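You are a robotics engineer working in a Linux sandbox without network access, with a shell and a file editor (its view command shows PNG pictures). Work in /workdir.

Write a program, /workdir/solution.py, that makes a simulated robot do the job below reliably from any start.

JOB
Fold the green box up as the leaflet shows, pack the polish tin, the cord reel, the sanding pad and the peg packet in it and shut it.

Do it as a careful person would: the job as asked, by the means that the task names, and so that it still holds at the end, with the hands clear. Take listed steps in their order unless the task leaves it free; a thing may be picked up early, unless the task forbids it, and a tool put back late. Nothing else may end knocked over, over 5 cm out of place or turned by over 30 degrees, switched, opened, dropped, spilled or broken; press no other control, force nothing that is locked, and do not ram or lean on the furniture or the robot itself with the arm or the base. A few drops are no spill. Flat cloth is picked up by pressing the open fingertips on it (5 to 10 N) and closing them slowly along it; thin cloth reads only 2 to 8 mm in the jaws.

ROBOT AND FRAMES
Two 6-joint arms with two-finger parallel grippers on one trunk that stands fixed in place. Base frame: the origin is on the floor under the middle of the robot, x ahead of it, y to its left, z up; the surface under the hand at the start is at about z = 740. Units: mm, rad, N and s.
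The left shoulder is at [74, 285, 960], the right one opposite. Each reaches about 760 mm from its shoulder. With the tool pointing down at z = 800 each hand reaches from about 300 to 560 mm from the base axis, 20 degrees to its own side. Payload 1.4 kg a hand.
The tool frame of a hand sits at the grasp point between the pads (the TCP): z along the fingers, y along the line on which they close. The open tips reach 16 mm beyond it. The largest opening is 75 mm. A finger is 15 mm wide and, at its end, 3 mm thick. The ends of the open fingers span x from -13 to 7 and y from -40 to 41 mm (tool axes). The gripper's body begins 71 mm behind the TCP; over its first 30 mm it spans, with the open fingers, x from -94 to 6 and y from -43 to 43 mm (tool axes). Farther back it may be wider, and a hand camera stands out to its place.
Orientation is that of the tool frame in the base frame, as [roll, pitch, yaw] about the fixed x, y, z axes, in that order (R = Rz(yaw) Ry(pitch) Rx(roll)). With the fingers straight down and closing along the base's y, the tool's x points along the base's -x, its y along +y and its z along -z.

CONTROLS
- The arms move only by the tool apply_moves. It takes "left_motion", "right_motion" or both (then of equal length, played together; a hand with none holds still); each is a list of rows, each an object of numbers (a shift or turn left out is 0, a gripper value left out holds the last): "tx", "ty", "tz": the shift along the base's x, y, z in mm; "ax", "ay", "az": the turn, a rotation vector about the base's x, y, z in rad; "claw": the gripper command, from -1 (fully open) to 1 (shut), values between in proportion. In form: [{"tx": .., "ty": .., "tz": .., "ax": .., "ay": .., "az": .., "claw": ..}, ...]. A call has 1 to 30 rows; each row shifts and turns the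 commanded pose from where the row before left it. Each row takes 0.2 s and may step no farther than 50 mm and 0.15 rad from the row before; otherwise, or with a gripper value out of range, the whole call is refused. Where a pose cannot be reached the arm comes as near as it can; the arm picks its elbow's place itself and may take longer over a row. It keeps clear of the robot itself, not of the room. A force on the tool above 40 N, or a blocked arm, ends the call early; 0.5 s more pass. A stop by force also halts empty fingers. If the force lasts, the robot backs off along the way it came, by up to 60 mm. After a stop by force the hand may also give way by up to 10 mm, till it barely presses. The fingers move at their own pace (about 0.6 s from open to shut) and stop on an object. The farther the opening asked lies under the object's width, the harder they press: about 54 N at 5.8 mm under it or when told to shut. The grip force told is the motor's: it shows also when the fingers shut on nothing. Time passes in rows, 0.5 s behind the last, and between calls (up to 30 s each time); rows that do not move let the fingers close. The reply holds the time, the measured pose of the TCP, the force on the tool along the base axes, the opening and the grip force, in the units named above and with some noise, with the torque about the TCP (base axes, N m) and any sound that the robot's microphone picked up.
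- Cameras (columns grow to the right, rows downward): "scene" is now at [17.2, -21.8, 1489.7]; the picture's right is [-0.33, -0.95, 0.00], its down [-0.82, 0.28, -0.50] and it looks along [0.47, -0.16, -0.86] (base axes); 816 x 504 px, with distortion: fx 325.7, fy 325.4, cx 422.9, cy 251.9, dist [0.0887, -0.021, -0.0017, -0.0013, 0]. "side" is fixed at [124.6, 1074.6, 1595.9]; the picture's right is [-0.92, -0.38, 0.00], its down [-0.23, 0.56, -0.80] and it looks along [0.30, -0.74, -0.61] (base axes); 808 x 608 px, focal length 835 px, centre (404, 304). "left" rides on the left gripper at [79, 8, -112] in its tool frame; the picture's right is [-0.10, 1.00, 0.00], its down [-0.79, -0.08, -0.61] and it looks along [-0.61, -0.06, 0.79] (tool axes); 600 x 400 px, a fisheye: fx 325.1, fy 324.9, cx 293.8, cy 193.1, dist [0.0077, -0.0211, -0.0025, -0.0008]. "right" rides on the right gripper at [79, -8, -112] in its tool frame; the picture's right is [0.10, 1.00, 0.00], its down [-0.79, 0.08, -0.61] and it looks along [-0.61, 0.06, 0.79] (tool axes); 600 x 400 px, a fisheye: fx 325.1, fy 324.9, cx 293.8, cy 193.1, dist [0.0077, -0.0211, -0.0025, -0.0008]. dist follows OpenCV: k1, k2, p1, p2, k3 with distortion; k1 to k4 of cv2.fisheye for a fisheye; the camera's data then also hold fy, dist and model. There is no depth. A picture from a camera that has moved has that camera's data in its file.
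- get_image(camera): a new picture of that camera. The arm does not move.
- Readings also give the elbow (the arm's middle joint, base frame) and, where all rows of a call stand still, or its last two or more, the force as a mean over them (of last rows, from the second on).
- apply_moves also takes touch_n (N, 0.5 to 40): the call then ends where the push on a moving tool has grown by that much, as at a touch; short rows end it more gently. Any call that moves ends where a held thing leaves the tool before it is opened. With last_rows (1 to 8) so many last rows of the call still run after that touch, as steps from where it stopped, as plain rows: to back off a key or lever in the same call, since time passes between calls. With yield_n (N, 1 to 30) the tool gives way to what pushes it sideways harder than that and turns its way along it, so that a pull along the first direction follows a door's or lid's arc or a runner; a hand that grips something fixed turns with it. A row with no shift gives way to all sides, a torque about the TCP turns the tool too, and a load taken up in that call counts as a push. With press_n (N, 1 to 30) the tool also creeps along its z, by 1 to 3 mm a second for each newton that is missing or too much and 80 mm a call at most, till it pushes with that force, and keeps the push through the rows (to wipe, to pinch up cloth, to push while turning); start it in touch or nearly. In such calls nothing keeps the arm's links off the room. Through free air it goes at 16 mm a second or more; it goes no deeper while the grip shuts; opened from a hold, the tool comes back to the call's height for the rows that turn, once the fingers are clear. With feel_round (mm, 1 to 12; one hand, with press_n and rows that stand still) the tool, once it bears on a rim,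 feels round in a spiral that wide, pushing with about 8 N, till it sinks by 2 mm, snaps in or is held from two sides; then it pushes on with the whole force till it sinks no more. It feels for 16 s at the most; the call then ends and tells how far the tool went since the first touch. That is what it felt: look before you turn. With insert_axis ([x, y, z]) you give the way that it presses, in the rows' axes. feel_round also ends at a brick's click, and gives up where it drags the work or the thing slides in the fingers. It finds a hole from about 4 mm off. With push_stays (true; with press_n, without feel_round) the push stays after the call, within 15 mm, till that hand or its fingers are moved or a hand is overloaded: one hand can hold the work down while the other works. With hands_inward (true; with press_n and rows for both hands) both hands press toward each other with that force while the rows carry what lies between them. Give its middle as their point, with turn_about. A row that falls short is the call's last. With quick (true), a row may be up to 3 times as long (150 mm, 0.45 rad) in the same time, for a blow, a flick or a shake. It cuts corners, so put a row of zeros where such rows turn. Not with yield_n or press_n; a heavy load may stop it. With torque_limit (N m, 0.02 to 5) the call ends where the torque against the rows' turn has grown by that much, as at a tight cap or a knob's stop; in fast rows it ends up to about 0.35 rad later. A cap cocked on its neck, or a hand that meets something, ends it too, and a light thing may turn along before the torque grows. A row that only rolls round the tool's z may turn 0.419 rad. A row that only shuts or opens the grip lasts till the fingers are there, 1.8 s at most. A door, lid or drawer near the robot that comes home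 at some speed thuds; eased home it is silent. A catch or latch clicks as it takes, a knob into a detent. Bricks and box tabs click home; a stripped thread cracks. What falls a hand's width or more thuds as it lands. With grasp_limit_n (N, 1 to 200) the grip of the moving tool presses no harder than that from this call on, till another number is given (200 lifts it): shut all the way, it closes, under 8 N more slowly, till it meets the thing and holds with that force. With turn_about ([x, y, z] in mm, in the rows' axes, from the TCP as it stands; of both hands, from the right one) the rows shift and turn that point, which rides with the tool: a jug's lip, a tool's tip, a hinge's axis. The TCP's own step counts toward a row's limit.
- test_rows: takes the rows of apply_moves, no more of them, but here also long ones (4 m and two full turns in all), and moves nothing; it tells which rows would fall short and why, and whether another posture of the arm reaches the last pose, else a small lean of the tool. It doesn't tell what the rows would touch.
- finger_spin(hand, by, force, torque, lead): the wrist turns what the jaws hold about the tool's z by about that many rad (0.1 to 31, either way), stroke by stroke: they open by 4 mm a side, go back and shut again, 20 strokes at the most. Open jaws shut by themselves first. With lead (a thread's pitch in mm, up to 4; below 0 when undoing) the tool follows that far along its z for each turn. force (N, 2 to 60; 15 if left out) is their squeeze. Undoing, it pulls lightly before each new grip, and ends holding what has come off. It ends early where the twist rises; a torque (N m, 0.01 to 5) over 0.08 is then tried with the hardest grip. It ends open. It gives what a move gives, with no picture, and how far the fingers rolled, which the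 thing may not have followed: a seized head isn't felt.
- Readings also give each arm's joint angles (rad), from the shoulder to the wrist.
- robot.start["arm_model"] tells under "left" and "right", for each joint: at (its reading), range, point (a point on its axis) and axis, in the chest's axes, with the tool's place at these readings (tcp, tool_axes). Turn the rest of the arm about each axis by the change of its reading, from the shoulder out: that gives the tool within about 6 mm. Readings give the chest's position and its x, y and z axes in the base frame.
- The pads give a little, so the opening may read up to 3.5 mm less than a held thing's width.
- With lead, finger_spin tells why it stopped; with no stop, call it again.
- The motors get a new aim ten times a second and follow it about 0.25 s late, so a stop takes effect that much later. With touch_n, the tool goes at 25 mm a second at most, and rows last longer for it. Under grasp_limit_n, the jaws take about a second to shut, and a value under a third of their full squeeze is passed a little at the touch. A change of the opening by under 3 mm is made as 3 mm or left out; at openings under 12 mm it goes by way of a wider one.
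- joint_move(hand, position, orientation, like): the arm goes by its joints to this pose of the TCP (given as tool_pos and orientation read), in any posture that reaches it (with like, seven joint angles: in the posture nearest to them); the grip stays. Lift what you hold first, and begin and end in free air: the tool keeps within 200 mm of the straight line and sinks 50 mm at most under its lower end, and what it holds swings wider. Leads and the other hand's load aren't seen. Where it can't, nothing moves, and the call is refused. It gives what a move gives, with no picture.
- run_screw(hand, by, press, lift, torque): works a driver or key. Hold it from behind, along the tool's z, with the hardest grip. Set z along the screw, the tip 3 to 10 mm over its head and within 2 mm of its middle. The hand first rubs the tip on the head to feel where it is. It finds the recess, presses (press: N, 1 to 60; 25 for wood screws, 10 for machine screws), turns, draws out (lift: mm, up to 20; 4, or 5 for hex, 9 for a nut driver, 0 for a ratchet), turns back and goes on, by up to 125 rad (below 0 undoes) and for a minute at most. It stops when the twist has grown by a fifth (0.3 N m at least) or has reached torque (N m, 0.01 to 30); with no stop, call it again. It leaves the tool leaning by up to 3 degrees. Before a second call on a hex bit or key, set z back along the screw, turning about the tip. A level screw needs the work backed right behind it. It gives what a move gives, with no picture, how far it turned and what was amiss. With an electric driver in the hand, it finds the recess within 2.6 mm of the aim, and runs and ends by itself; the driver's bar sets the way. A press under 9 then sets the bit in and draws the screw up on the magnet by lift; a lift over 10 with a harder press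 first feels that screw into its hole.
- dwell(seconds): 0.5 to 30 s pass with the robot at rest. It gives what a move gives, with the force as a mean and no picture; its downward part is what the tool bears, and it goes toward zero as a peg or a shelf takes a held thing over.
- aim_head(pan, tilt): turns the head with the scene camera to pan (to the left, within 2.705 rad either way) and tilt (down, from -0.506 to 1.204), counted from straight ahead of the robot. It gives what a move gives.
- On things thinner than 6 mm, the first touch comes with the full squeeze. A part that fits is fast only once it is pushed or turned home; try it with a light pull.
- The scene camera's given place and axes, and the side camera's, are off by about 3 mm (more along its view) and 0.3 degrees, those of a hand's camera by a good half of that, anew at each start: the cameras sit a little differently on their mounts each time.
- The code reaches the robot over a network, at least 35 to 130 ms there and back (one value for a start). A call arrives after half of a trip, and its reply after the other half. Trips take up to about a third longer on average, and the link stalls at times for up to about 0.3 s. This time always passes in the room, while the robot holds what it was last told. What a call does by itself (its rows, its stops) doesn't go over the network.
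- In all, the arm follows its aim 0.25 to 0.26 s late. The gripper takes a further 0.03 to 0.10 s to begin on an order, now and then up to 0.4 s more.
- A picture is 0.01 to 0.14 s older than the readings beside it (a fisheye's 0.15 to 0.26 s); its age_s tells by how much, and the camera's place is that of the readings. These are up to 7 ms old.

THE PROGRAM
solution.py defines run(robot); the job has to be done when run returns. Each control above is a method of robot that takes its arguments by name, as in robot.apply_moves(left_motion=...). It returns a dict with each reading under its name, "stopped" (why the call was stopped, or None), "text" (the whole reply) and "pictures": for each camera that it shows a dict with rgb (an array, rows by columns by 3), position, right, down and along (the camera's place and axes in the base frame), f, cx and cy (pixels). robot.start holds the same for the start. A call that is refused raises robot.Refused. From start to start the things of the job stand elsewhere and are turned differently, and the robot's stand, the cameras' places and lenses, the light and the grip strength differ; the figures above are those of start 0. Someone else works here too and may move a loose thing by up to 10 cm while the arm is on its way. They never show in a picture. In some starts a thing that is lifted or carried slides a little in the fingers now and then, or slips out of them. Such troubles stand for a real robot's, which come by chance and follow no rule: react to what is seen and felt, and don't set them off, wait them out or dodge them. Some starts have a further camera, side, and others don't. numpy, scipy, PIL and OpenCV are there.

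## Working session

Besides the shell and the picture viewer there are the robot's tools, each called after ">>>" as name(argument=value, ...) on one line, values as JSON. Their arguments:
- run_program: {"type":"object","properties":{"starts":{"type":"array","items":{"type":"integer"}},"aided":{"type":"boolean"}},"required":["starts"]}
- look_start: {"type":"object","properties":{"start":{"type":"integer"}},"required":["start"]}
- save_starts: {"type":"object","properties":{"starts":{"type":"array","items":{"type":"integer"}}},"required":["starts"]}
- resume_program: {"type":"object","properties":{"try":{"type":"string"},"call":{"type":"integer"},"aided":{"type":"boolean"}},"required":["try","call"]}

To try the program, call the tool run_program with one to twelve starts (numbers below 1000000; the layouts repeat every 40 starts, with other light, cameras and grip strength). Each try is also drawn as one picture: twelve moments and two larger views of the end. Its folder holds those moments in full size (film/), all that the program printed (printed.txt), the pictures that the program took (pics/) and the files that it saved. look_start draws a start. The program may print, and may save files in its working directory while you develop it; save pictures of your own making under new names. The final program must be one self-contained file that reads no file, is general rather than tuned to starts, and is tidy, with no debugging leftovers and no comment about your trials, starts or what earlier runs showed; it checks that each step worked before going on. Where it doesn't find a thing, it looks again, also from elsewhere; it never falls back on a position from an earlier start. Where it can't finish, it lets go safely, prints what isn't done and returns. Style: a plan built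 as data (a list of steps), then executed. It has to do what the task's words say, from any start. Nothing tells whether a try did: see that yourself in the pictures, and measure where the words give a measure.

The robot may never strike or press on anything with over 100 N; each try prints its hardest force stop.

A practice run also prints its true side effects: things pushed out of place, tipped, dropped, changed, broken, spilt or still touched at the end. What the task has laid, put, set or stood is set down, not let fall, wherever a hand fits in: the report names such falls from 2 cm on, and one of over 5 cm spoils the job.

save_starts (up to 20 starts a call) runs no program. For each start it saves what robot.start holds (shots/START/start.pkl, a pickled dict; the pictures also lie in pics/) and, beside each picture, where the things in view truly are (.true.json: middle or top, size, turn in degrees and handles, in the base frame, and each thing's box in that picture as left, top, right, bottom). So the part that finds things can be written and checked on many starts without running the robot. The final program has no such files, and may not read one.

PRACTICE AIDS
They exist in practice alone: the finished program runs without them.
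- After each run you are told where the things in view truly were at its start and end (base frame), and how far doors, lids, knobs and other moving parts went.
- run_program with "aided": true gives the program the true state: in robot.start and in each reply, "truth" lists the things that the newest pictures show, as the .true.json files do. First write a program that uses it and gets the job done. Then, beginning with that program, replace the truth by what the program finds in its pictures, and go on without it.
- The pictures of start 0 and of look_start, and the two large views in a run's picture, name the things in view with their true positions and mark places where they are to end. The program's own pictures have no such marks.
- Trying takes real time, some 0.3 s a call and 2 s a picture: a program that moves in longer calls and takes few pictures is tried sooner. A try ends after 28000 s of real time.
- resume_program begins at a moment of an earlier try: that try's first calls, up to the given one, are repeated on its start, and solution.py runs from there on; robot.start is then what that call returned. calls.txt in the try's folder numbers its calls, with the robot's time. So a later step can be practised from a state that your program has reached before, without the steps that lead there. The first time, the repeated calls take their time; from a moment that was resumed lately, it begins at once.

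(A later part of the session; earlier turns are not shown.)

View /workdir/tmp/m.png

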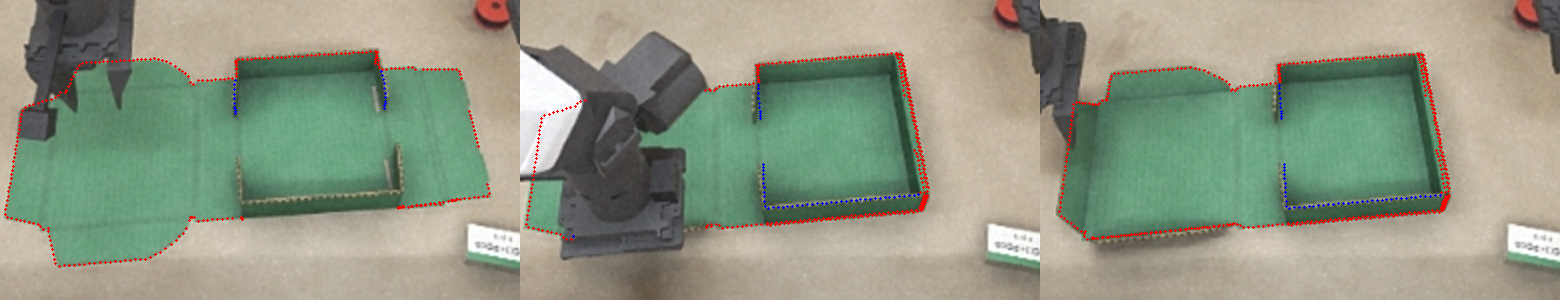

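View /workdir/tmp/a.png

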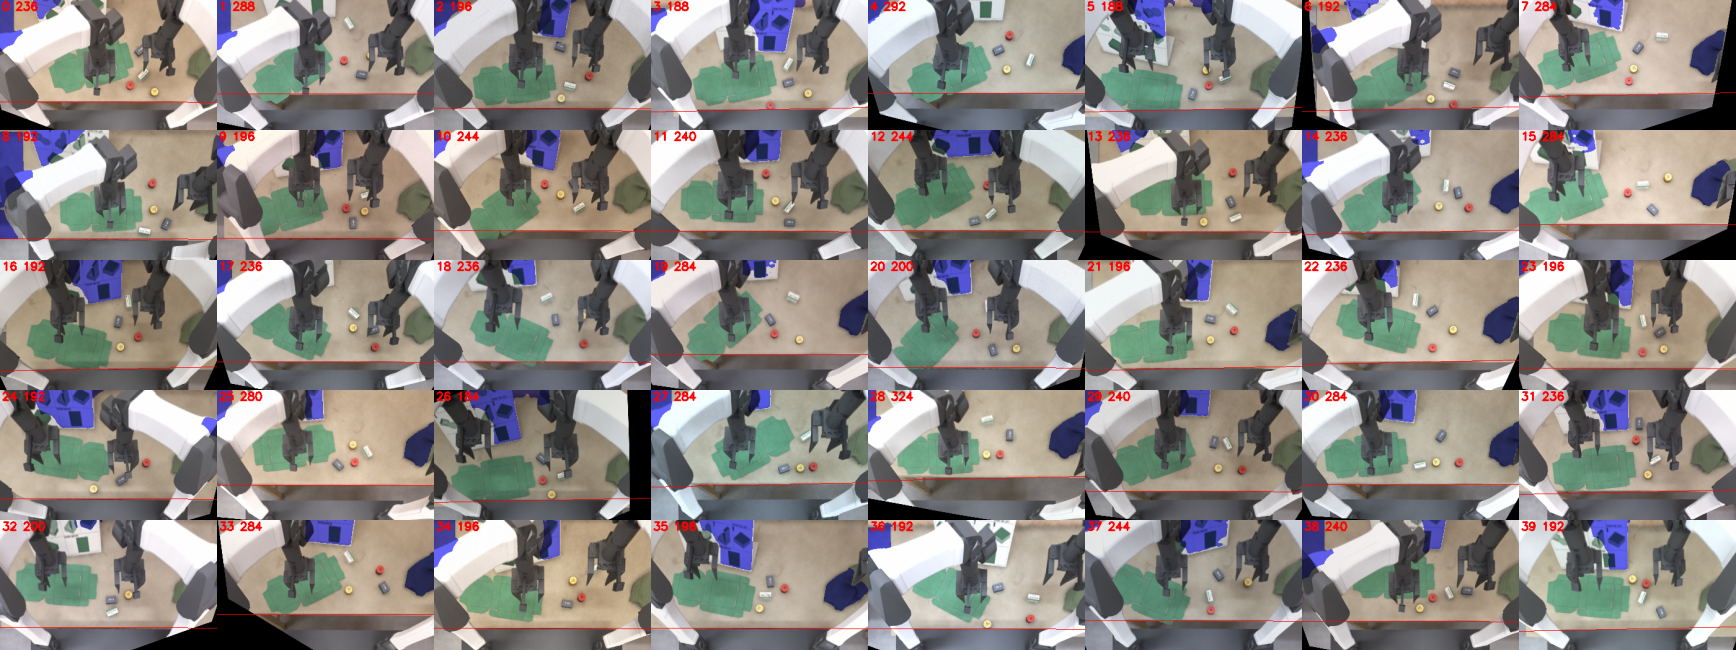

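```bash
cd /workdir; ls; ls src dev tmp | head -150; wc -l src/* dev/*.py
```

```text
__pycache__
dev
pics
runs
shots
solution.py
src
start0
tmp
dev:
cal8.py
crop.py
e1.py
e10.py
e11.py
e12.py
e13.py
e14.py
e15.py
e16.py
e17.py
e18.py
e19.py
e2.py
e20.py
e21.py
e22.py
e23.py
e24.py
e25.py
e26.py
e27.py
e28.py
e29.py
e3.py
e30.py
e31.py
e32.py
e33.py
e34.py
e35.py
e36.py
e37.py
e38.py
e39.py
e4.py
e40.py
e41.py
e5.py
e6.py
e7.py
e8.py
e9.py
lib0.py
lib1.py
mk.sh
mont.py
o.sh
prim.py
rig.py
vis0.py

src:
p1.py
p2.py

tmp:
004_start48.pkl
004_start8.pkl
a.png
avg.png
b.png
cal.py
cal2.py
cal3.py
cal4.py
cal5.py
ik1.py
ikd.py
lay.py
lay0.png
lay1.png
m.png
m_scene0.png
m_scene1.png
m_side0.png
m_side1.png
poses.pkl
r1.py
rect.py
sag.py
sag2.py
sag3.py
stiff.py
t.py
t1.py
t2.py
   283 src/p1.py
   310 src/p2.py
     3 dev/cal8.py
    11 dev/crop.py
    32 dev/e1.py
    11 dev/e10.py
    17 dev/e11.py
    10 dev/e12.py
    21 dev/e13.py
    23 dev/e14.py
    19 dev/e15.py
    27 dev/e16.py
    33 dev/e17.py
    12 dev/e18.py
     7 dev/e19.py
    17 dev/e2.py
    19 dev/e20.py
    11 dev/e21.py
    21 dev/e22.py
    10 dev/e23.py
    24 dev/e24.py
    19 dev/e25.py
     4 dev/e26.py
     8 dev/e27.py
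    10 dev/e28.py
    17 dev/e29.py
    27 dev/e3.py
    23 dev/e30.py
     8 dev/e31.py
    10 dev/e32.py
    15 dev/e33.py
    10 dev/e34.py
    10 dev/e35.py
    24 dev/e36.py
     9 dev/e37.py
    24 dev/e38.py
    34 dev/e39.py
     9 dev/e4.py
    13 dev/e40.py
    12 dev/e41.py
    14 dev/e5.py
    29 dev/e6.py
    35 dev/e7.py
     9 dev/e8.py
    17 dev/e9.py
    59 dev/lib0.py
    45 dev/lib1.py
    15 dev/mont.py
   287 dev/prim.py
   125 dev/rig.py
    85 dev/vis0.py
  1927 total
```

```bash
cd /workdir; cat src/p1.py
```

```text
"""Fold the green box up from its flat blank, pack four things into it and shut it.

Lengths are in mm and angles in degrees, save for joint angles (rad).  The box frame has its
origin under the middle of the box's floor, with u toward the far side and v toward the lid.
"""
import re

import cv2
import numpy as np
from scipy.ndimage import map_coordinates
from scipy.optimize import least_squares
from scipy.spatial.transform import Rotation

inv = np.linalg.inv
norm = np.linalg.norm
LEFT, RIGHT = HANDS = ('left', 'right')
TABLE = 740.0


class Trouble(Exception):
    """A step did not go as it should."""


# ---------------------------------------------------------------- geometry

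def vec(*values):
    return np.array(values, float)


def cos(deg):
    return np.cos(np.radians(deg))


def sin(deg):
    return np.sin(np.radians(deg))


def wrap(deg, period=360):
    return (deg + period / 2) % period - period / 2


def rot(vector):
    return cv2.Rodrigues(np.asarray(vector, float))[0]


def unrot(R):
    return Rotation.from_matrix(R).as_rotvec()


def rx(deg):
    return rot((np.radians(deg), 0, 0))


def ry(deg):
    return rot((0, np.radians(deg), 0))


def rz(deg):
    return rot((0, 0, np.radians(deg)))


def pose(R, p):
    T = np.eye(4)
    T[:3, :3], T[:3, 3] = R, p
    return T


def flat(x, y, yaw=0):
    return pose(rz(yaw), (x, y, 0))


def at(T, points):
    return np.asarray(points, float) @ T[:3, :3].T + T[:3, 3]


def nudged(T, d):
    """T shifted by d[:3] and turned on the spot by d[3:], in units of 1/200 rad."""
    return pose(rot(d[3:] / 200) @ T[:3, :3], T[:3, 3] + d[:3])


def apart(T, T0):
    return np.r_[T[:3, 3] - T0[:3, 3], 200 * unrot(T[:3, :3] @ T0[:3, :3].T)]


def ramp(x, zero, one):
    return np.clip((x - zero) / (one - zero), 0, 1)


def lean(toward=0, tilt=0, spin=0):
    """Fingers down, spun about the vertical, then tilted to point toward a compass direction."""
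    return rot(np.radians(tilt) * vec(sin(toward), -cos(toward), 0)) @ rz(spin) @ np.diag([-1., 1, -1])


BENCH = pose(np.eye(3), (0, 0, TABLE))

# ---------------------------------------------------------------- the arms

SHOULDER = {LEFT: vec(60, 300, 960), RIGHT: vec(60, -300, 960)}
LINKS = ((vec(0, 0, 0), 2), (vec(20, 0, 0), 1), (vec(0, 0, 264), 1),
         (vec(245, 0, 60), 1), (vec(74, 0, 0), 2), (vec(0, 0, 0), 0))
FLANGE = pose([[0, 0, 1], [0, 1, 0], [-1, 0, 0]], (166.3, 0, -44))
LOW = vec(-2.5, -1.536, -1.25, -1.536, -1.536, -2.059)
HIGH = vec(2.5, 2.059, 1.484, 1.536, 1.536, 2.059)
STIFFNESS = vec(72, 72, 72, 16, 16, 8)
TIP = (-3, 0, 16)


def forward(hand, q):
    """The tool's pose, and a point on each joint's axis with that axis."""
    p, R, points, axes = SHOULDER[hand], np.eye(3), [], []
    for (offset, axis), angle in zip(LINKS, q):
        p = p + R @ offset
        points.append(p)
        axes.append(R[:, axis])
        R = R @ rot(np.eye(3)[axis] * angle)
    return pose(R, p) @ FLANGE, np.array(points), np.array(axes)


def backward(hand, T):
    """Joint angles for a tool pose; beyond the arm's reach the elbow lies outside its range."""
    F = T @ inv(FLANGE)
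    w = F[:3, 3] - SHOULDER[hand]
    swing = np.arctan2(w[1], w[0])
    M = rot((0, 0, -swing)) @ F[:3, :3]
    pitch = np.arctan2(-M[2, 0], M[0, 0])
    pitch += 2 * np.pi * (pitch < -np.pi / 2)
    r, z = np.hypot(w[0], w[1]) - 20 - 74 * np.cos(pitch), w[2] + 74 * np.sin(pitch)
    upper, fore = 264., np.hypot(245, 60)
    bend = np.arccos(np.clip((r * r + z * z - upper ** 2 - fore ** 2) / (2 * upper * fore), -1, 1))
    lift = np.arctan2(r, z) - np.arctan2(fore * np.sin(bend), upper + fore * np.cos(bend))
    elbow = bend - np.pi / 2 + np.arctan2(60, 245)
    return vec(swing, lift, elbow, pitch - lift - elbow,
               np.arcsin(np.clip(M[1, 0], -1, 1)), np.arctan2(-M[1, 2], M[1, 1]))


def room(q):
    """Degrees left to the nearest joint limit."""
    return np.degrees(np.minimum(q - LOW, HIGH - q)).min()


class Arm:
    """An arm with its errors: joint offsets, the pose of its foot and the seat of its camera."""
    SPREAD = np.r_[[20.] * 9, [3.] * 3, [2.] * 3]

    def __init__(self, hand, mount):
        self.hand, self.mount, self.error = hand, mount, np.zeros(15)

    @property
    def offsets(self):
        return self.error[:6] / 200

    @property
    def foot(self):
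        R, middle = rot(self.error[9:12] / 200), vec(400, 0, 800)
        return pose(R, middle - R @ middle + self.error[6:9])

    def tool(self, q):
        return self.foot @ forward(self.hand, q + self.offsets)[0] @ pose(np.eye(3), self.error[12:])

    def joints(self, T):
        return backward(self.hand, inv(self.foot) @ T @ pose(np.eye(3), -self.error[12:])) - self.offsets

    def camera(self, q):
        return self.tool(q) @ self.mount

    def balls(self, q, opening):
        """Rows of x, y, z, radius that cover the arm; the last three are its camera."""
        T, p = self.tool(q), at(self.foot, forward(self.hand, q + self.offsets)[1])
        links = [(*(a + t * (b - a)), 58) for a, b in ((p[1], p[2]), (p[2], p[3])) for t in np.linspace(0, 1, 7)]
        hand = [(-3 - reach * t, side * (opening / 2 + 2 + 13 * t), 12 - 77 * t, 10 + 14 * t)
                for side in (-1, 1) for reach in (8, 40, 72) for t in np.linspace(0, 1, 7)]
        hand += [(x, y, -90, 30) for x in (-15, -45, -75) for y in (-38, 0, 38)]
        hand += [(-44, 0, -130, 42), (-44, 0, -166, 48), (20, 0, -112, 18), (48, 0, -112, 18), (79, 0, -115, 28)]
        hand = np.array(hand)
        return np.r_[links, np.c_[at(T, hand[:, :3]), hand[:, 3]]]


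# ---------------------------------------------------------------- the box

HALF = 1.4
NEAR, FAR = -1, 1
SIDE = {NEAR: 'near side', FAR: 'far side'}
WING = {NEAR: 'near wing', FAR: 'far wing'}
FRONT_EAR = {NEAR: 'near front ear', FAR: 'far front ear'}
BACK_EAR = {NEAR: 'near back ear', FAR: 'far back ear'}


class Panel:
    """A convex panel of the flat blank; its outline begins with the two ends of its hinge."""

    def __init__(self, parent, outline):
        self.parent, self.corners = parent, np.c_[outline, np.full(len(outline), HALF)]
        edges = np.roll(self.corners, -1, 0) - self.corners
        normals = np.cross(edges, (0, 0, 1)) / norm(edges, axis=1)[:, None]
        self.normals = normals * np.sign(np.sum(normals * (self.corners - self.corners.mean(0)), 1))[:, None]
        self.bounds = np.sum(self.normals * self.corners, 1)
        self.axis = np.cross((0, 0, 1), self.normals[0])
        self.length = (self.bounds[0] - self.corners @ self.normals[0]).max()
        self.rim = [(a + e * s / norm(e), n, i > 0)
                    for i, (a, e, n) in enumerate(zip(self.corners, edges, self.normals)) if norm(e) > 10
                    for s in np.linspace(3, norm(e) - 3, int(norm(e) / 5))]


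def strip(parent, v0, v1, w0, w1):
    return Panel(parent, [(-w0, v0), (w0, v0), (w1, v1), (-w1, v1)])


PANELS = {
    'floor': strip(None, -86.5, 86.5, 86.5, 86.5),
    'front wall': strip('floor', -86.5, -134.6, 86.5, 86.5),
    'wall top': strip('front wall', -134.6, -141.4, 83.5, 83.5),
    'inner wall': strip('wall top', -141.4, -188.3, 83.5, 80.5),
    'back wall': strip('floor', 86.5, 134.5, 86.5, 86.5),
    'lid': strip('back wall', 134.5, 297.5, 82, 82),
    'tuck': strip('lid', 297.5, 336.5, 77, 65),
}
for su in (NEAR, FAR):
    for name, parent, outline in (
            (SIDE[su], 'floor', [(86.5, -83.3), (86.5, 83.3), (134.5, 83.3), (134.5, -83.3)]),
            (FRONT_EAR[su], SIDE[su], [(133, -83.3), (89.5, -83.3), (89.5, -143.3), (123, -143.3), (133, -124)]),
            (BACK_EAR[su], SIDE[su], [(133, 83.3), (89.5, 83.3), (89.5, 138.3), (122.5, 138.3), (133, 119)]),
            (WING[su], 'lid', [(82, 289.5), (82, 140), (96, 145), (107, 156.5), (115, 168), (122, 183), (122, 276)])):
        PANELS[name] = Panel(parent, np.multiply(outline, (su, 1)))
NAMES = list(PANELS)
RIM = [(i, *sample) for i, (name, panel) in enumerate(PANELS.items()) for sample in panel.rim
       if not (name == 'inner wall' and sample[0][1] < -188 and 27 < abs(sample[0][0]) < 67)]
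RIM_PANEL, RIM_POINT, RIM_NORMAL, RIM_CUT = map(np.array, zip(*RIM))


class Box(dict):
    """Where the box stands (x, y, yaw) and how far each panel is folded."""

    def __missing__(self, name):
        return 0.0

    def but(self, changes):
        return Box({**self, **changes})

    @property
    def frame(self):
        return BENCH @ flat(self['x'], self['y'], self['yaw'])

    def panels(self):
        """Each panel's pose: from the flat blank to the base frame."""
        poses = {'floor': self.frame}
        for name, panel in list(PANELS.items())[1:]:
            R, pivot = rot(np.radians(self[name]) * panel.axis), panel.corners[0]
            poses[name] = poses[panel.parent] @ pose(R, pivot - R @ pivot)
        return poses

    def outlines(self):
        return [at(T, PANELS[name].corners) for name, T in self.panels().items()]

    def place(self, index, points):
        T = np.array(list(self.panels().values()))[index]
        return np.einsum('nij,nj->ni', T[:, :3, :3], points) + T[:, :3, 3]

    def hit(self, eye, points):
        """For the rays from the eye through the points: how far behind the point each meets card."""
        rays = points - eye
        nearest = np.full(len(points), np.inf)
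        for name, T in self.panels().items():
            panel, start, way = PANELS[name], at(inv(T), eye), rays @ T[:3, :3]
            t = (HALF + HALF * np.sign(start[2] - HALF) - start[2]) / (way[:, 2] + 1e-9)
            inside = ((start + t[:, None] * way) @ panel.normals.T <= panel.bounds + 0.3).all(1)
            nearest = np.where(inside & (t > 0), np.minimum(nearest, t), nearest)
        return (nearest - 1) * norm(rays, axis=1)


# Length, width and height; the tin and the reel are round.
THINGS = {'peg packet': (70, 36, 21), 'sanding pad': (66, 42, 20), 'polish tin': (51, 51, 20), 'cord reel': (48, 48, 22)}


def is_round(name):
    return THINGS[name][0] == THINGS[name][1]


def footprint(name, x, y, yaw, grow=0):
    length, width = np.add(THINGS[name][:2], 2 * grow) / 2
    angles = np.arange(0, 360, 15)
    shape = (np.c_[cos(angles), sin(angles)] if is_round(name) else vec((1, 1), (-1, 1), (-1, -1), (1, -1)))
    return at(flat(x, y, yaw), np.c_[shape * (length, width), np.zeros(len(shape))])
```

```bash
cd /workdir; cat src/p2.py
```

```text
# ---------------------------------------------------------------- pictures

def camera_pose(picture):
    u, _, v = np.linalg.svd(np.array([picture['right'], picture['down'], picture['along']]).T)
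    return pose(u @ v, picture['position'])


class View:
    """A picture, the pose of its camera and the balls that cover the robot in it."""

    def __init__(self, picture, T, balls):
        self.picture, self.T, self.balls = picture, T, balls
        self.rgb = cv2.GaussianBlur(picture['rgb'].astype(np.float32), (0, 0), 0.6)
        self.excess = self.rgb[..., 1] - self.rgb[..., 0]
        self.green = ramp(self.excess / (self.rgb[..., 1] + self.rgb[..., 0] + 20), 0, 0.15)

    @property
    def eye(self):
        return self.T[:3, 3]

    def pixels(self, points, T=None):
        p, (x, y, z) = self.picture, np.moveaxis(at(inv(self.T if T is None else T), points), -1, 0)
        d = p.get('dist', [0] * 5)
        if p.get('model') == 'fisheye':
            r = np.hypot(x, y) + 1e-9
            t = np.arctan2(r, z)
            k = t * np.polyval([d[3], d[2], d[1], d[0], 1], t * t) / r
            a, b, out = x * k, y * k, t > 1.05
        else:
            x, y = x / np.maximum(z, 1e-3), y / np.maximum(z, 1e-3)
            r2 = x * x + y * y
            k = np.polyval([d[4], d[1], d[0], 1], r2)
            a, b = x * k + 2 * d[2] * x * y + d[3] * (r2 + 2 * x * x), y * k + d[2] * (r2 + 2 * y * y) + 2 * d[3] * x * y
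            out = r2 > 2.2
        return np.where(out[..., None], -1e4, np.stack([p['f'] * a + p['cx'], p.get('fy', p['f']) * b + p['cy']], -1))

    def shows(self, points):
        """Which points lie in the picture and are not behind the robot."""
        px, rays = self.pixels(points), points - self.eye
        shown = ((px > 4) & (px < np.array(self.rgb.shape[1::-1]) - 5)).all(-1)
        far = norm(rays, axis=-1)
        for *middle, radius in self.balls:
            offset = middle - self.eye
            along = np.clip(rays @ offset / far, 0, far)
            shown &= offset @ offset - 2 * along * (rays @ offset) / far + along ** 2 > radius ** 2
        return shown

    @staticmethod
    def sample(image, px):
        return map_coordinates(image, np.moveaxis(px, -1, 0)[::-1], order=1, mode='nearest')


class Map:
    """A view spread out on a level plane: rows run along x, columns along y."""

    def __init__(self, view, x, y, z, cell):
        self.view, self.origin, self.z, self.cell = view, vec(x[0], y[0]), z, cell
        X, Y = np.meshgrid(np.arange(*x, cell), np.arange(*y, cell), indexing='ij')
        self.points = np.stack([X, Y, np.full(X.shape, TABLE + z)], -1)
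        self.px = view.pixels(self.points).astype(np.float32)
        self.shown = view.shows(self.points)

    def spread(self, image):
        return cv2.remap(image, self.px[..., 0], self.px[..., 1], cv2.INTER_LINEAR)

    def cast(self, points):
        """Where points appear on the plane."""
        eye = self.view.eye
        return (eye + (points - eye) * ((TABLE + self.z - eye[2]) / (points[:, 2] - eye[2]))[:, None])[:, :2]

    def paint(self, shapes, origin=None, size=None):
        origin = self.origin if origin is None else origin
        mask = np.zeros(self.shown.shape if size is None else (size, size), np.uint8)
        for shape in shapes:
            cells = np.round((shape[:, :2] - origin)[:, ::-1] / self.cell * 16).astype(np.int32)
            cv2.fillConvexPoly(mask, cv2.convexHull(cells), 1, shift=4)
        return mask

    def match(self, signs, shapes, middle, reach, border):
        """Slide the shapes over a map of +1 (like them) and -1 (unlike): the best fit, -1 to 1, and its place."""
        n = int(reach / self.cell)
        inside = self.paint(shapes, middle - n * self.cell, 2 * n + 1)
        ring = cv2.dilate(inside, disc(border / self.cell)) - inside
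        template = (inside / inside.sum() - ring / ring.sum()).astype(np.float32) / 2
        score = cv2.filter2D(signs.astype(np.float32), -1, template, borderType=cv2.BORDER_CONSTANT)
        best = np.unravel_index(score.argmax(), score.shape)
        return score[best], self.points[best][:2]


def disc(radius):
    return cv2.getStructuringElement(cv2.MORPH_ELLIPSE, (2 * int(radius) + 1,) * 2)


# ---------------------------------------------------------------- seeing the box

def visible_edges(view, box, only=None):
    """Points on the box where green meets something else: a step to the bench, or a cut edge's brown stripe."""
    keep = np.isin(RIM_PANEL, [NAMES.index(name) for name in only or NAMES])
    index, point, normal, cut = RIM_PANEL[keep], RIM_POINT[keep], RIM_NORMAL[keep], RIM_CUT[keep]
    P = box.place(index, point)
    out, up = box.place(index, point + normal) - P, box.place(index, point + (0, 0, 1)) - P
    sight = view.eye - P
    pixel = norm(sight, axis=1)[:, None] / view.picture['f']
    face = np.sign(np.sum(up * sight, 1))[:, None]
    across = np.cross(np.cross(out, up), sight)
    across *= np.sign(np.sum(across * out, 1))[:, None] / (norm(across, axis=1)[:, None] + 1e-9)
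    width = np.maximum(-2 * HALF * np.sum(face * up * across, 1), 0)[:, None] * cut[:, None]
    corner = P + face * up * HALF
    inner = box.hit(view.eye, corner - 2.5 * pixel * across)
    outer = box.hit(view.eye, corner + (width + 2.5 * pixel) * across)
    clear = (box.hit(view.eye, P) > -12) & (np.minimum(inner, outer) > -25) & view.shows(P)
    clear &= view.shows(P + 6 * pixel * across)
    step = np.isfinite(inner) & np.isinf(outer)
    stripe = np.isfinite(inner) & np.isfinite(outer) & (width[:, 0] > 0.6 * pixel[:, 0]) & (outer > 12)
    keep = clear & (step | stripe)
    point = point + np.where(step[:, None], face * vec(0, 0, HALF), 0)
    way = view.pixels(P + across) - view.pixels(P)
    return index[keep], point[keep], (way / (norm(way, axis=1)[:, None] + 1e-9))[keep], stripe[keep], (width / pixel)[keep, 0]


def edge_strength(view, px, way, stripe, width, shifts):
    """How much the picture looks like each edge, when that is shifted across itself by some pixels."""
    def green(offset):
        spots = px[:, None] + way[:, None] * (shifts + offset)[..., None]
        along = way[:, None, ::-1] * (1, -1)
        return np.mean([view.sample(view.green, spots + t * along) for t in (-1, 0, 1)], 0)
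    half = np.where(stripe, width / 2 + 1.5, 1.5)[:, None]
    inside, middle, outside = green(-half), green(0 * half), green(half)
    return np.where(stripe[:, None], 1.5 * (np.minimum(inside, outside) - middle), inside - outside)


def find_edges(view, box, reach):
    """The box's edges as panel, point on it, direction across it, and the pixel where each is seen."""
    index, point, way, stripe, width = visible_edges(view, box)
    px, shifts = view.pixels(box.place(index, point)), np.arange(-reach, reach + .1, .5)
    strength = edge_strength(view, px, way, stripe, width, shifts)
    best = np.argmax(strength * (1 - 0.4 * np.abs(shifts) / reach), 1)
    found = strength[np.arange(len(best)), best] > 0.35
    px = px + way * shifts[best][:, None]
    fine = np.arange(-3, 3.1, .5)
    profile = view.sample(view.excess, px[:, None] + way[:, None] * fine[:, None])
    high, low = profile[:, :2].mean(1, keepdims=True), profile[:, -2:].mean(1, keepdims=True)
    level = np.clip((profile - low) / np.maximum(high - low, 5), -.2, 1.2)
    dip = np.maximum(np.minimum(high, low) - profile, 0) + 1e-6
    px = px + way * np.where(stripe, dip @ fine / dip.sum(1), level.sum(1) / 2 - 3.25)[:, None]
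    return index[found], point[found], way[found], px[found], len(found)


def settle(residuals, x, prior, scale):
    """Robust Gauss-Newton steps on residuals in pixels, with a prior round zero; also gives the information."""
    for _ in range(3):
        r = residuals(x)
        J = np.array([(residuals(x + 0.05 * e) - r) / 0.05 for e in np.eye(len(x))]).T
        weight = 1 / (1 + (r / scale) ** 2)
        information = (J.T * weight) @ J + np.diag(prior ** -2.)
        x = x - np.linalg.solve(information, J.T @ (weight * r) + x * prior ** -2.)
    return x, information


def fit_box(views, box, spread, reaches=(6, 3, 2)):
    """Fit the values named in spread to the edges; gives the box, each value's error and the share of edges found."""
    names, x = list(spread), np.zeros(len(spread))

    def moved(x):
        return box.but({name: box[name] + d for name, d in zip(names, x)})

    for reach in reaches:
        scales = [max(1, 300 / norm(view.eye - box.frame[:3, 3])) for view in views]
        seen = [find_edges(view, moved(x), reach * k) for view, k in zip(views, scales)]

        def residuals(x):
            return np.concatenate([np.sum((view.pixels(moved(x).place(index, point)) - px) * way, 1) / k
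                                   for view, k, (index, point, way, px, _) in zip(views, scales, seen)])
        x, information = settle(residuals, x, vec(*spread.values()), reach / 4)
    share = np.sum(np.abs(residuals(x)) < 1) / max(30, sum(edges[-1] for edges in seen))
    return moved(x), dict(zip(names, np.sqrt(np.diag(inv(information))))), share


def family(name):
    return [name] + [grandchild for child in NAMES if PANELS[child].parent == name for grandchild in family(child)]


def scan_fold(views, box, name, angles):
    """The angle, of those given, at which a panel's edges are best borne out by the pictures."""
    scores = []
    for angle in angles:
        trial, score = box.but({name: angle}), 0
        for view in views:
            index, point, way, stripe, width = visible_edges(view, trial, family(name))
            strength = edge_strength(view, view.pixels(trial.place(index, point)), way, stripe, width, vec(-1, 0, 1))
            score += np.sum(np.clip(strength.max(1), 0, 0.8) - 0.3)
        scores.append(score)
    return float(angles[np.argmax(scores)])


def search_box(view, box, yaws):
    """Look for the box, folded as it is, all over the bench."""
    top = Map(view, (40, 900), (-550, 800), HALF, 4)
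    signs, best = (2 * top.spread(view.green) - 1) * top.shown, (-1, box)
    for yaw in yaws:
        trial = box.but({'yaw': yaw})
        score, (x, y) = top.match(signs, list(map(top.cast, trial.outlines())), vec(box['x'], box['y']), 380, 24)
        if score > best[0]:
            best = score, trial.but({'x': x, 'y': y})
    return best


def fit_camera(view, box, rough):
    """The camera's pose from the blank's outline, its information, and the share of edges found."""
    if rough:
        grid = vec(*[(u, v, HALF) for u in range(-220, 221, 12) for v in range(-270, 421, 12)])
        points = at(box.frame, grid)
        points = points[view.shows(points)]
        inside, start = np.isfinite(box.hit(view.eye, points)) - .5, view.T

        def overlap(d):
            px = view.pixels(points, nudged(start, np.r_[0, 0, 0, d]))
            return (view.sample(view.green, px) - .5) @ inside
        best = np.zeros(3)
        for size in (14, 5):
            best = max((best + size * (vec(*d) - 2) for d in np.ndindex(5, 5, 5)), key=overlap)
        view.T = nudged(start, np.r_[0, 0, 0, best])
    start, x = view.T, np.zeros(6)
    for reach in (24, 12, 6, 3):
        index, point, way, px, expected = find_edges(view, box, reach)
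        P = box.place(index, point)

        def residuals(x):
            return np.sum((view.pixels(P, nudged(start, x)) - px) * way, 1)
        x, information = settle(residuals, x, np.full(6, 15.), reach / 5)
        view.T = nudged(start, x)
    return view.T, information, np.sum(np.abs(residuals(x)) < 1) / max(60, expected)


# ---------------------------------------------------------------- seeing the bench and the things

def tints(view, box):
    """Lightness, redness and yellowness of each pixel, as logarithms of ratios to the bench's colour."""
    around = Map(view, (box['x'] - 60, box['x'] + 220), (-440, box['y'] + 200), 0, 8)
    colours = around.spread(view.rgb)[around.shown]
    colours = colours[(colours[:, 0] > colours[:, 2] * 1.03) & (colours[:, 0] < colours[:, 1] * 1.3)]
    bench = np.median(colours, 0) if len(colours) > 20 else vec(185, 170, 148)
    r, g, b = np.moveaxis(np.log((cv2.GaussianBlur(view.rgb, (0, 0), 0.6) + 6) / (bench + 6)), -1, 0).astype(np.float32)
    return g, r - g, g - b


def likeness(name, view, box):
    """How much each pixel looks like the thing, from 0 to 1."""
    light, red, yellow = tints(view, box)
    if name == 'cord reel':
        return ramp(red, 0.25, 0.6)
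    if name == 'polish tin':
        return ramp(yellow, 0.12, 0.3) * ramp(red, 0.32, 0.22) * ramp(red, -0.2, -0.1)
    if name == 'sanding pad':
        return ramp(yellow, -0.16, -0.28) * ramp(light, 0.05, -0.2) * ramp(red, -0.42, -0.3)
    return ramp(yellow, -0.03, -0.08) * ramp(light, -0.35, -0.05) * ramp(red, -0.25, -0.15)


def search_thing(name, view, box, x, y, allowed, base=0):
    """The best place for a thing that stands at height base within x and y: fit, x, y, yaw."""
    height = THINGS[name][2]
    top = Map(view, x, y, base + height, 2)
    signs = (2 * top.spread(likeness(name, view, box)) - 1) * top.shown
    signs = np.where(allowed(top), signs, np.minimum(signs, 0))

    def best_of(yaws, middle, solid):
        results = []
        for yaw in yaws:
            outline = footprint(name, *middle, yaw) + (0, 0, TABLE + base)
            corners = np.r_[outline + (0, 0, height), outline + (0, 0, height * (1 - solid))]
            score, place = top.match(signs, [top.cast(corners)], middle, 70, 8)
            results.append((score, *place, yaw))
        return max(results)

    rough = best_of([0] if is_round(name) else range(0, 180, 15), vec(np.mean(x), np.mean(y)), 0)
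    return vec(*best_of([0] if is_round(name) else rough[3] + np.arange(-12, 13, 3), vec(*rough[1:3]), SOLID[name]))


SOLID = {'peg packet': 0, 'sanding pad': 1, 'polish tin': 1, 'cord reel': 0}


class Bench:
    """The bench's near edge, and how far each spot on it is from whatever else stands there."""

    def __init__(self, view, box):
        self.top = top = Map(view, (60, 900), (-700, 700), 0, 4)
        light, red, yellow = map(top.spread, tints(view, box))
        bare = (ramp(np.abs(red), 0.12, 0.06) * ramp(np.abs(yellow), 0.11, 0.05) * ramp(light, -0.6, -0.35))
        blank = cv2.dilate(top.paint(map(top.cast, box.outlines())), disc(3)) > 0
        open_view = top.shown & ~blank
        x, y = top.points[..., 0], top.points[..., 1]

        def step(line):
            beyond = x - line[0] - line[1] * y
            near = open_view & (np.abs(y) < 420)
            return np.sum(bare[near & (beyond > 0) & (beyond < 40)]) - np.sum(bare[near & (beyond < 0) & (beyond > -24)]) * 2
        self.line = max(((x0, slope) for x0 in np.arange(100, box['x'] - 40, 4) for slope in np.arange(-.12, .13, .02)), key=step)
        self.on = x > self.edge(y)
        taken = cv2.morphologyEx((open_view & self.on & (bare < 0.4)).astype(np.uint8), cv2.MORPH_CLOSE, disc(2))
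        fixed = cv2.dilate(cv2.morphologyEx(taken, cv2.MORPH_OPEN, disc(12)), disc(10)) & cv2.morphologyEx(taken, cv2.MORPH_OPEN, disc(2))
        self.free = cv2.distanceTransform(1 - fixed, cv2.DIST_L2, 3) * top.cell

    def edge(self, y):
        return self.line[0] + self.line[1] * y

    def clearance(self, points):
        cells = (np.asarray(points)[..., :2] - self.top.origin) / self.top.cell
        return map_coordinates(self.free, np.moveaxis(cells, -1, 0).reshape(2, -1), order=1, mode='nearest').reshape(cells.shape[:-1])
```

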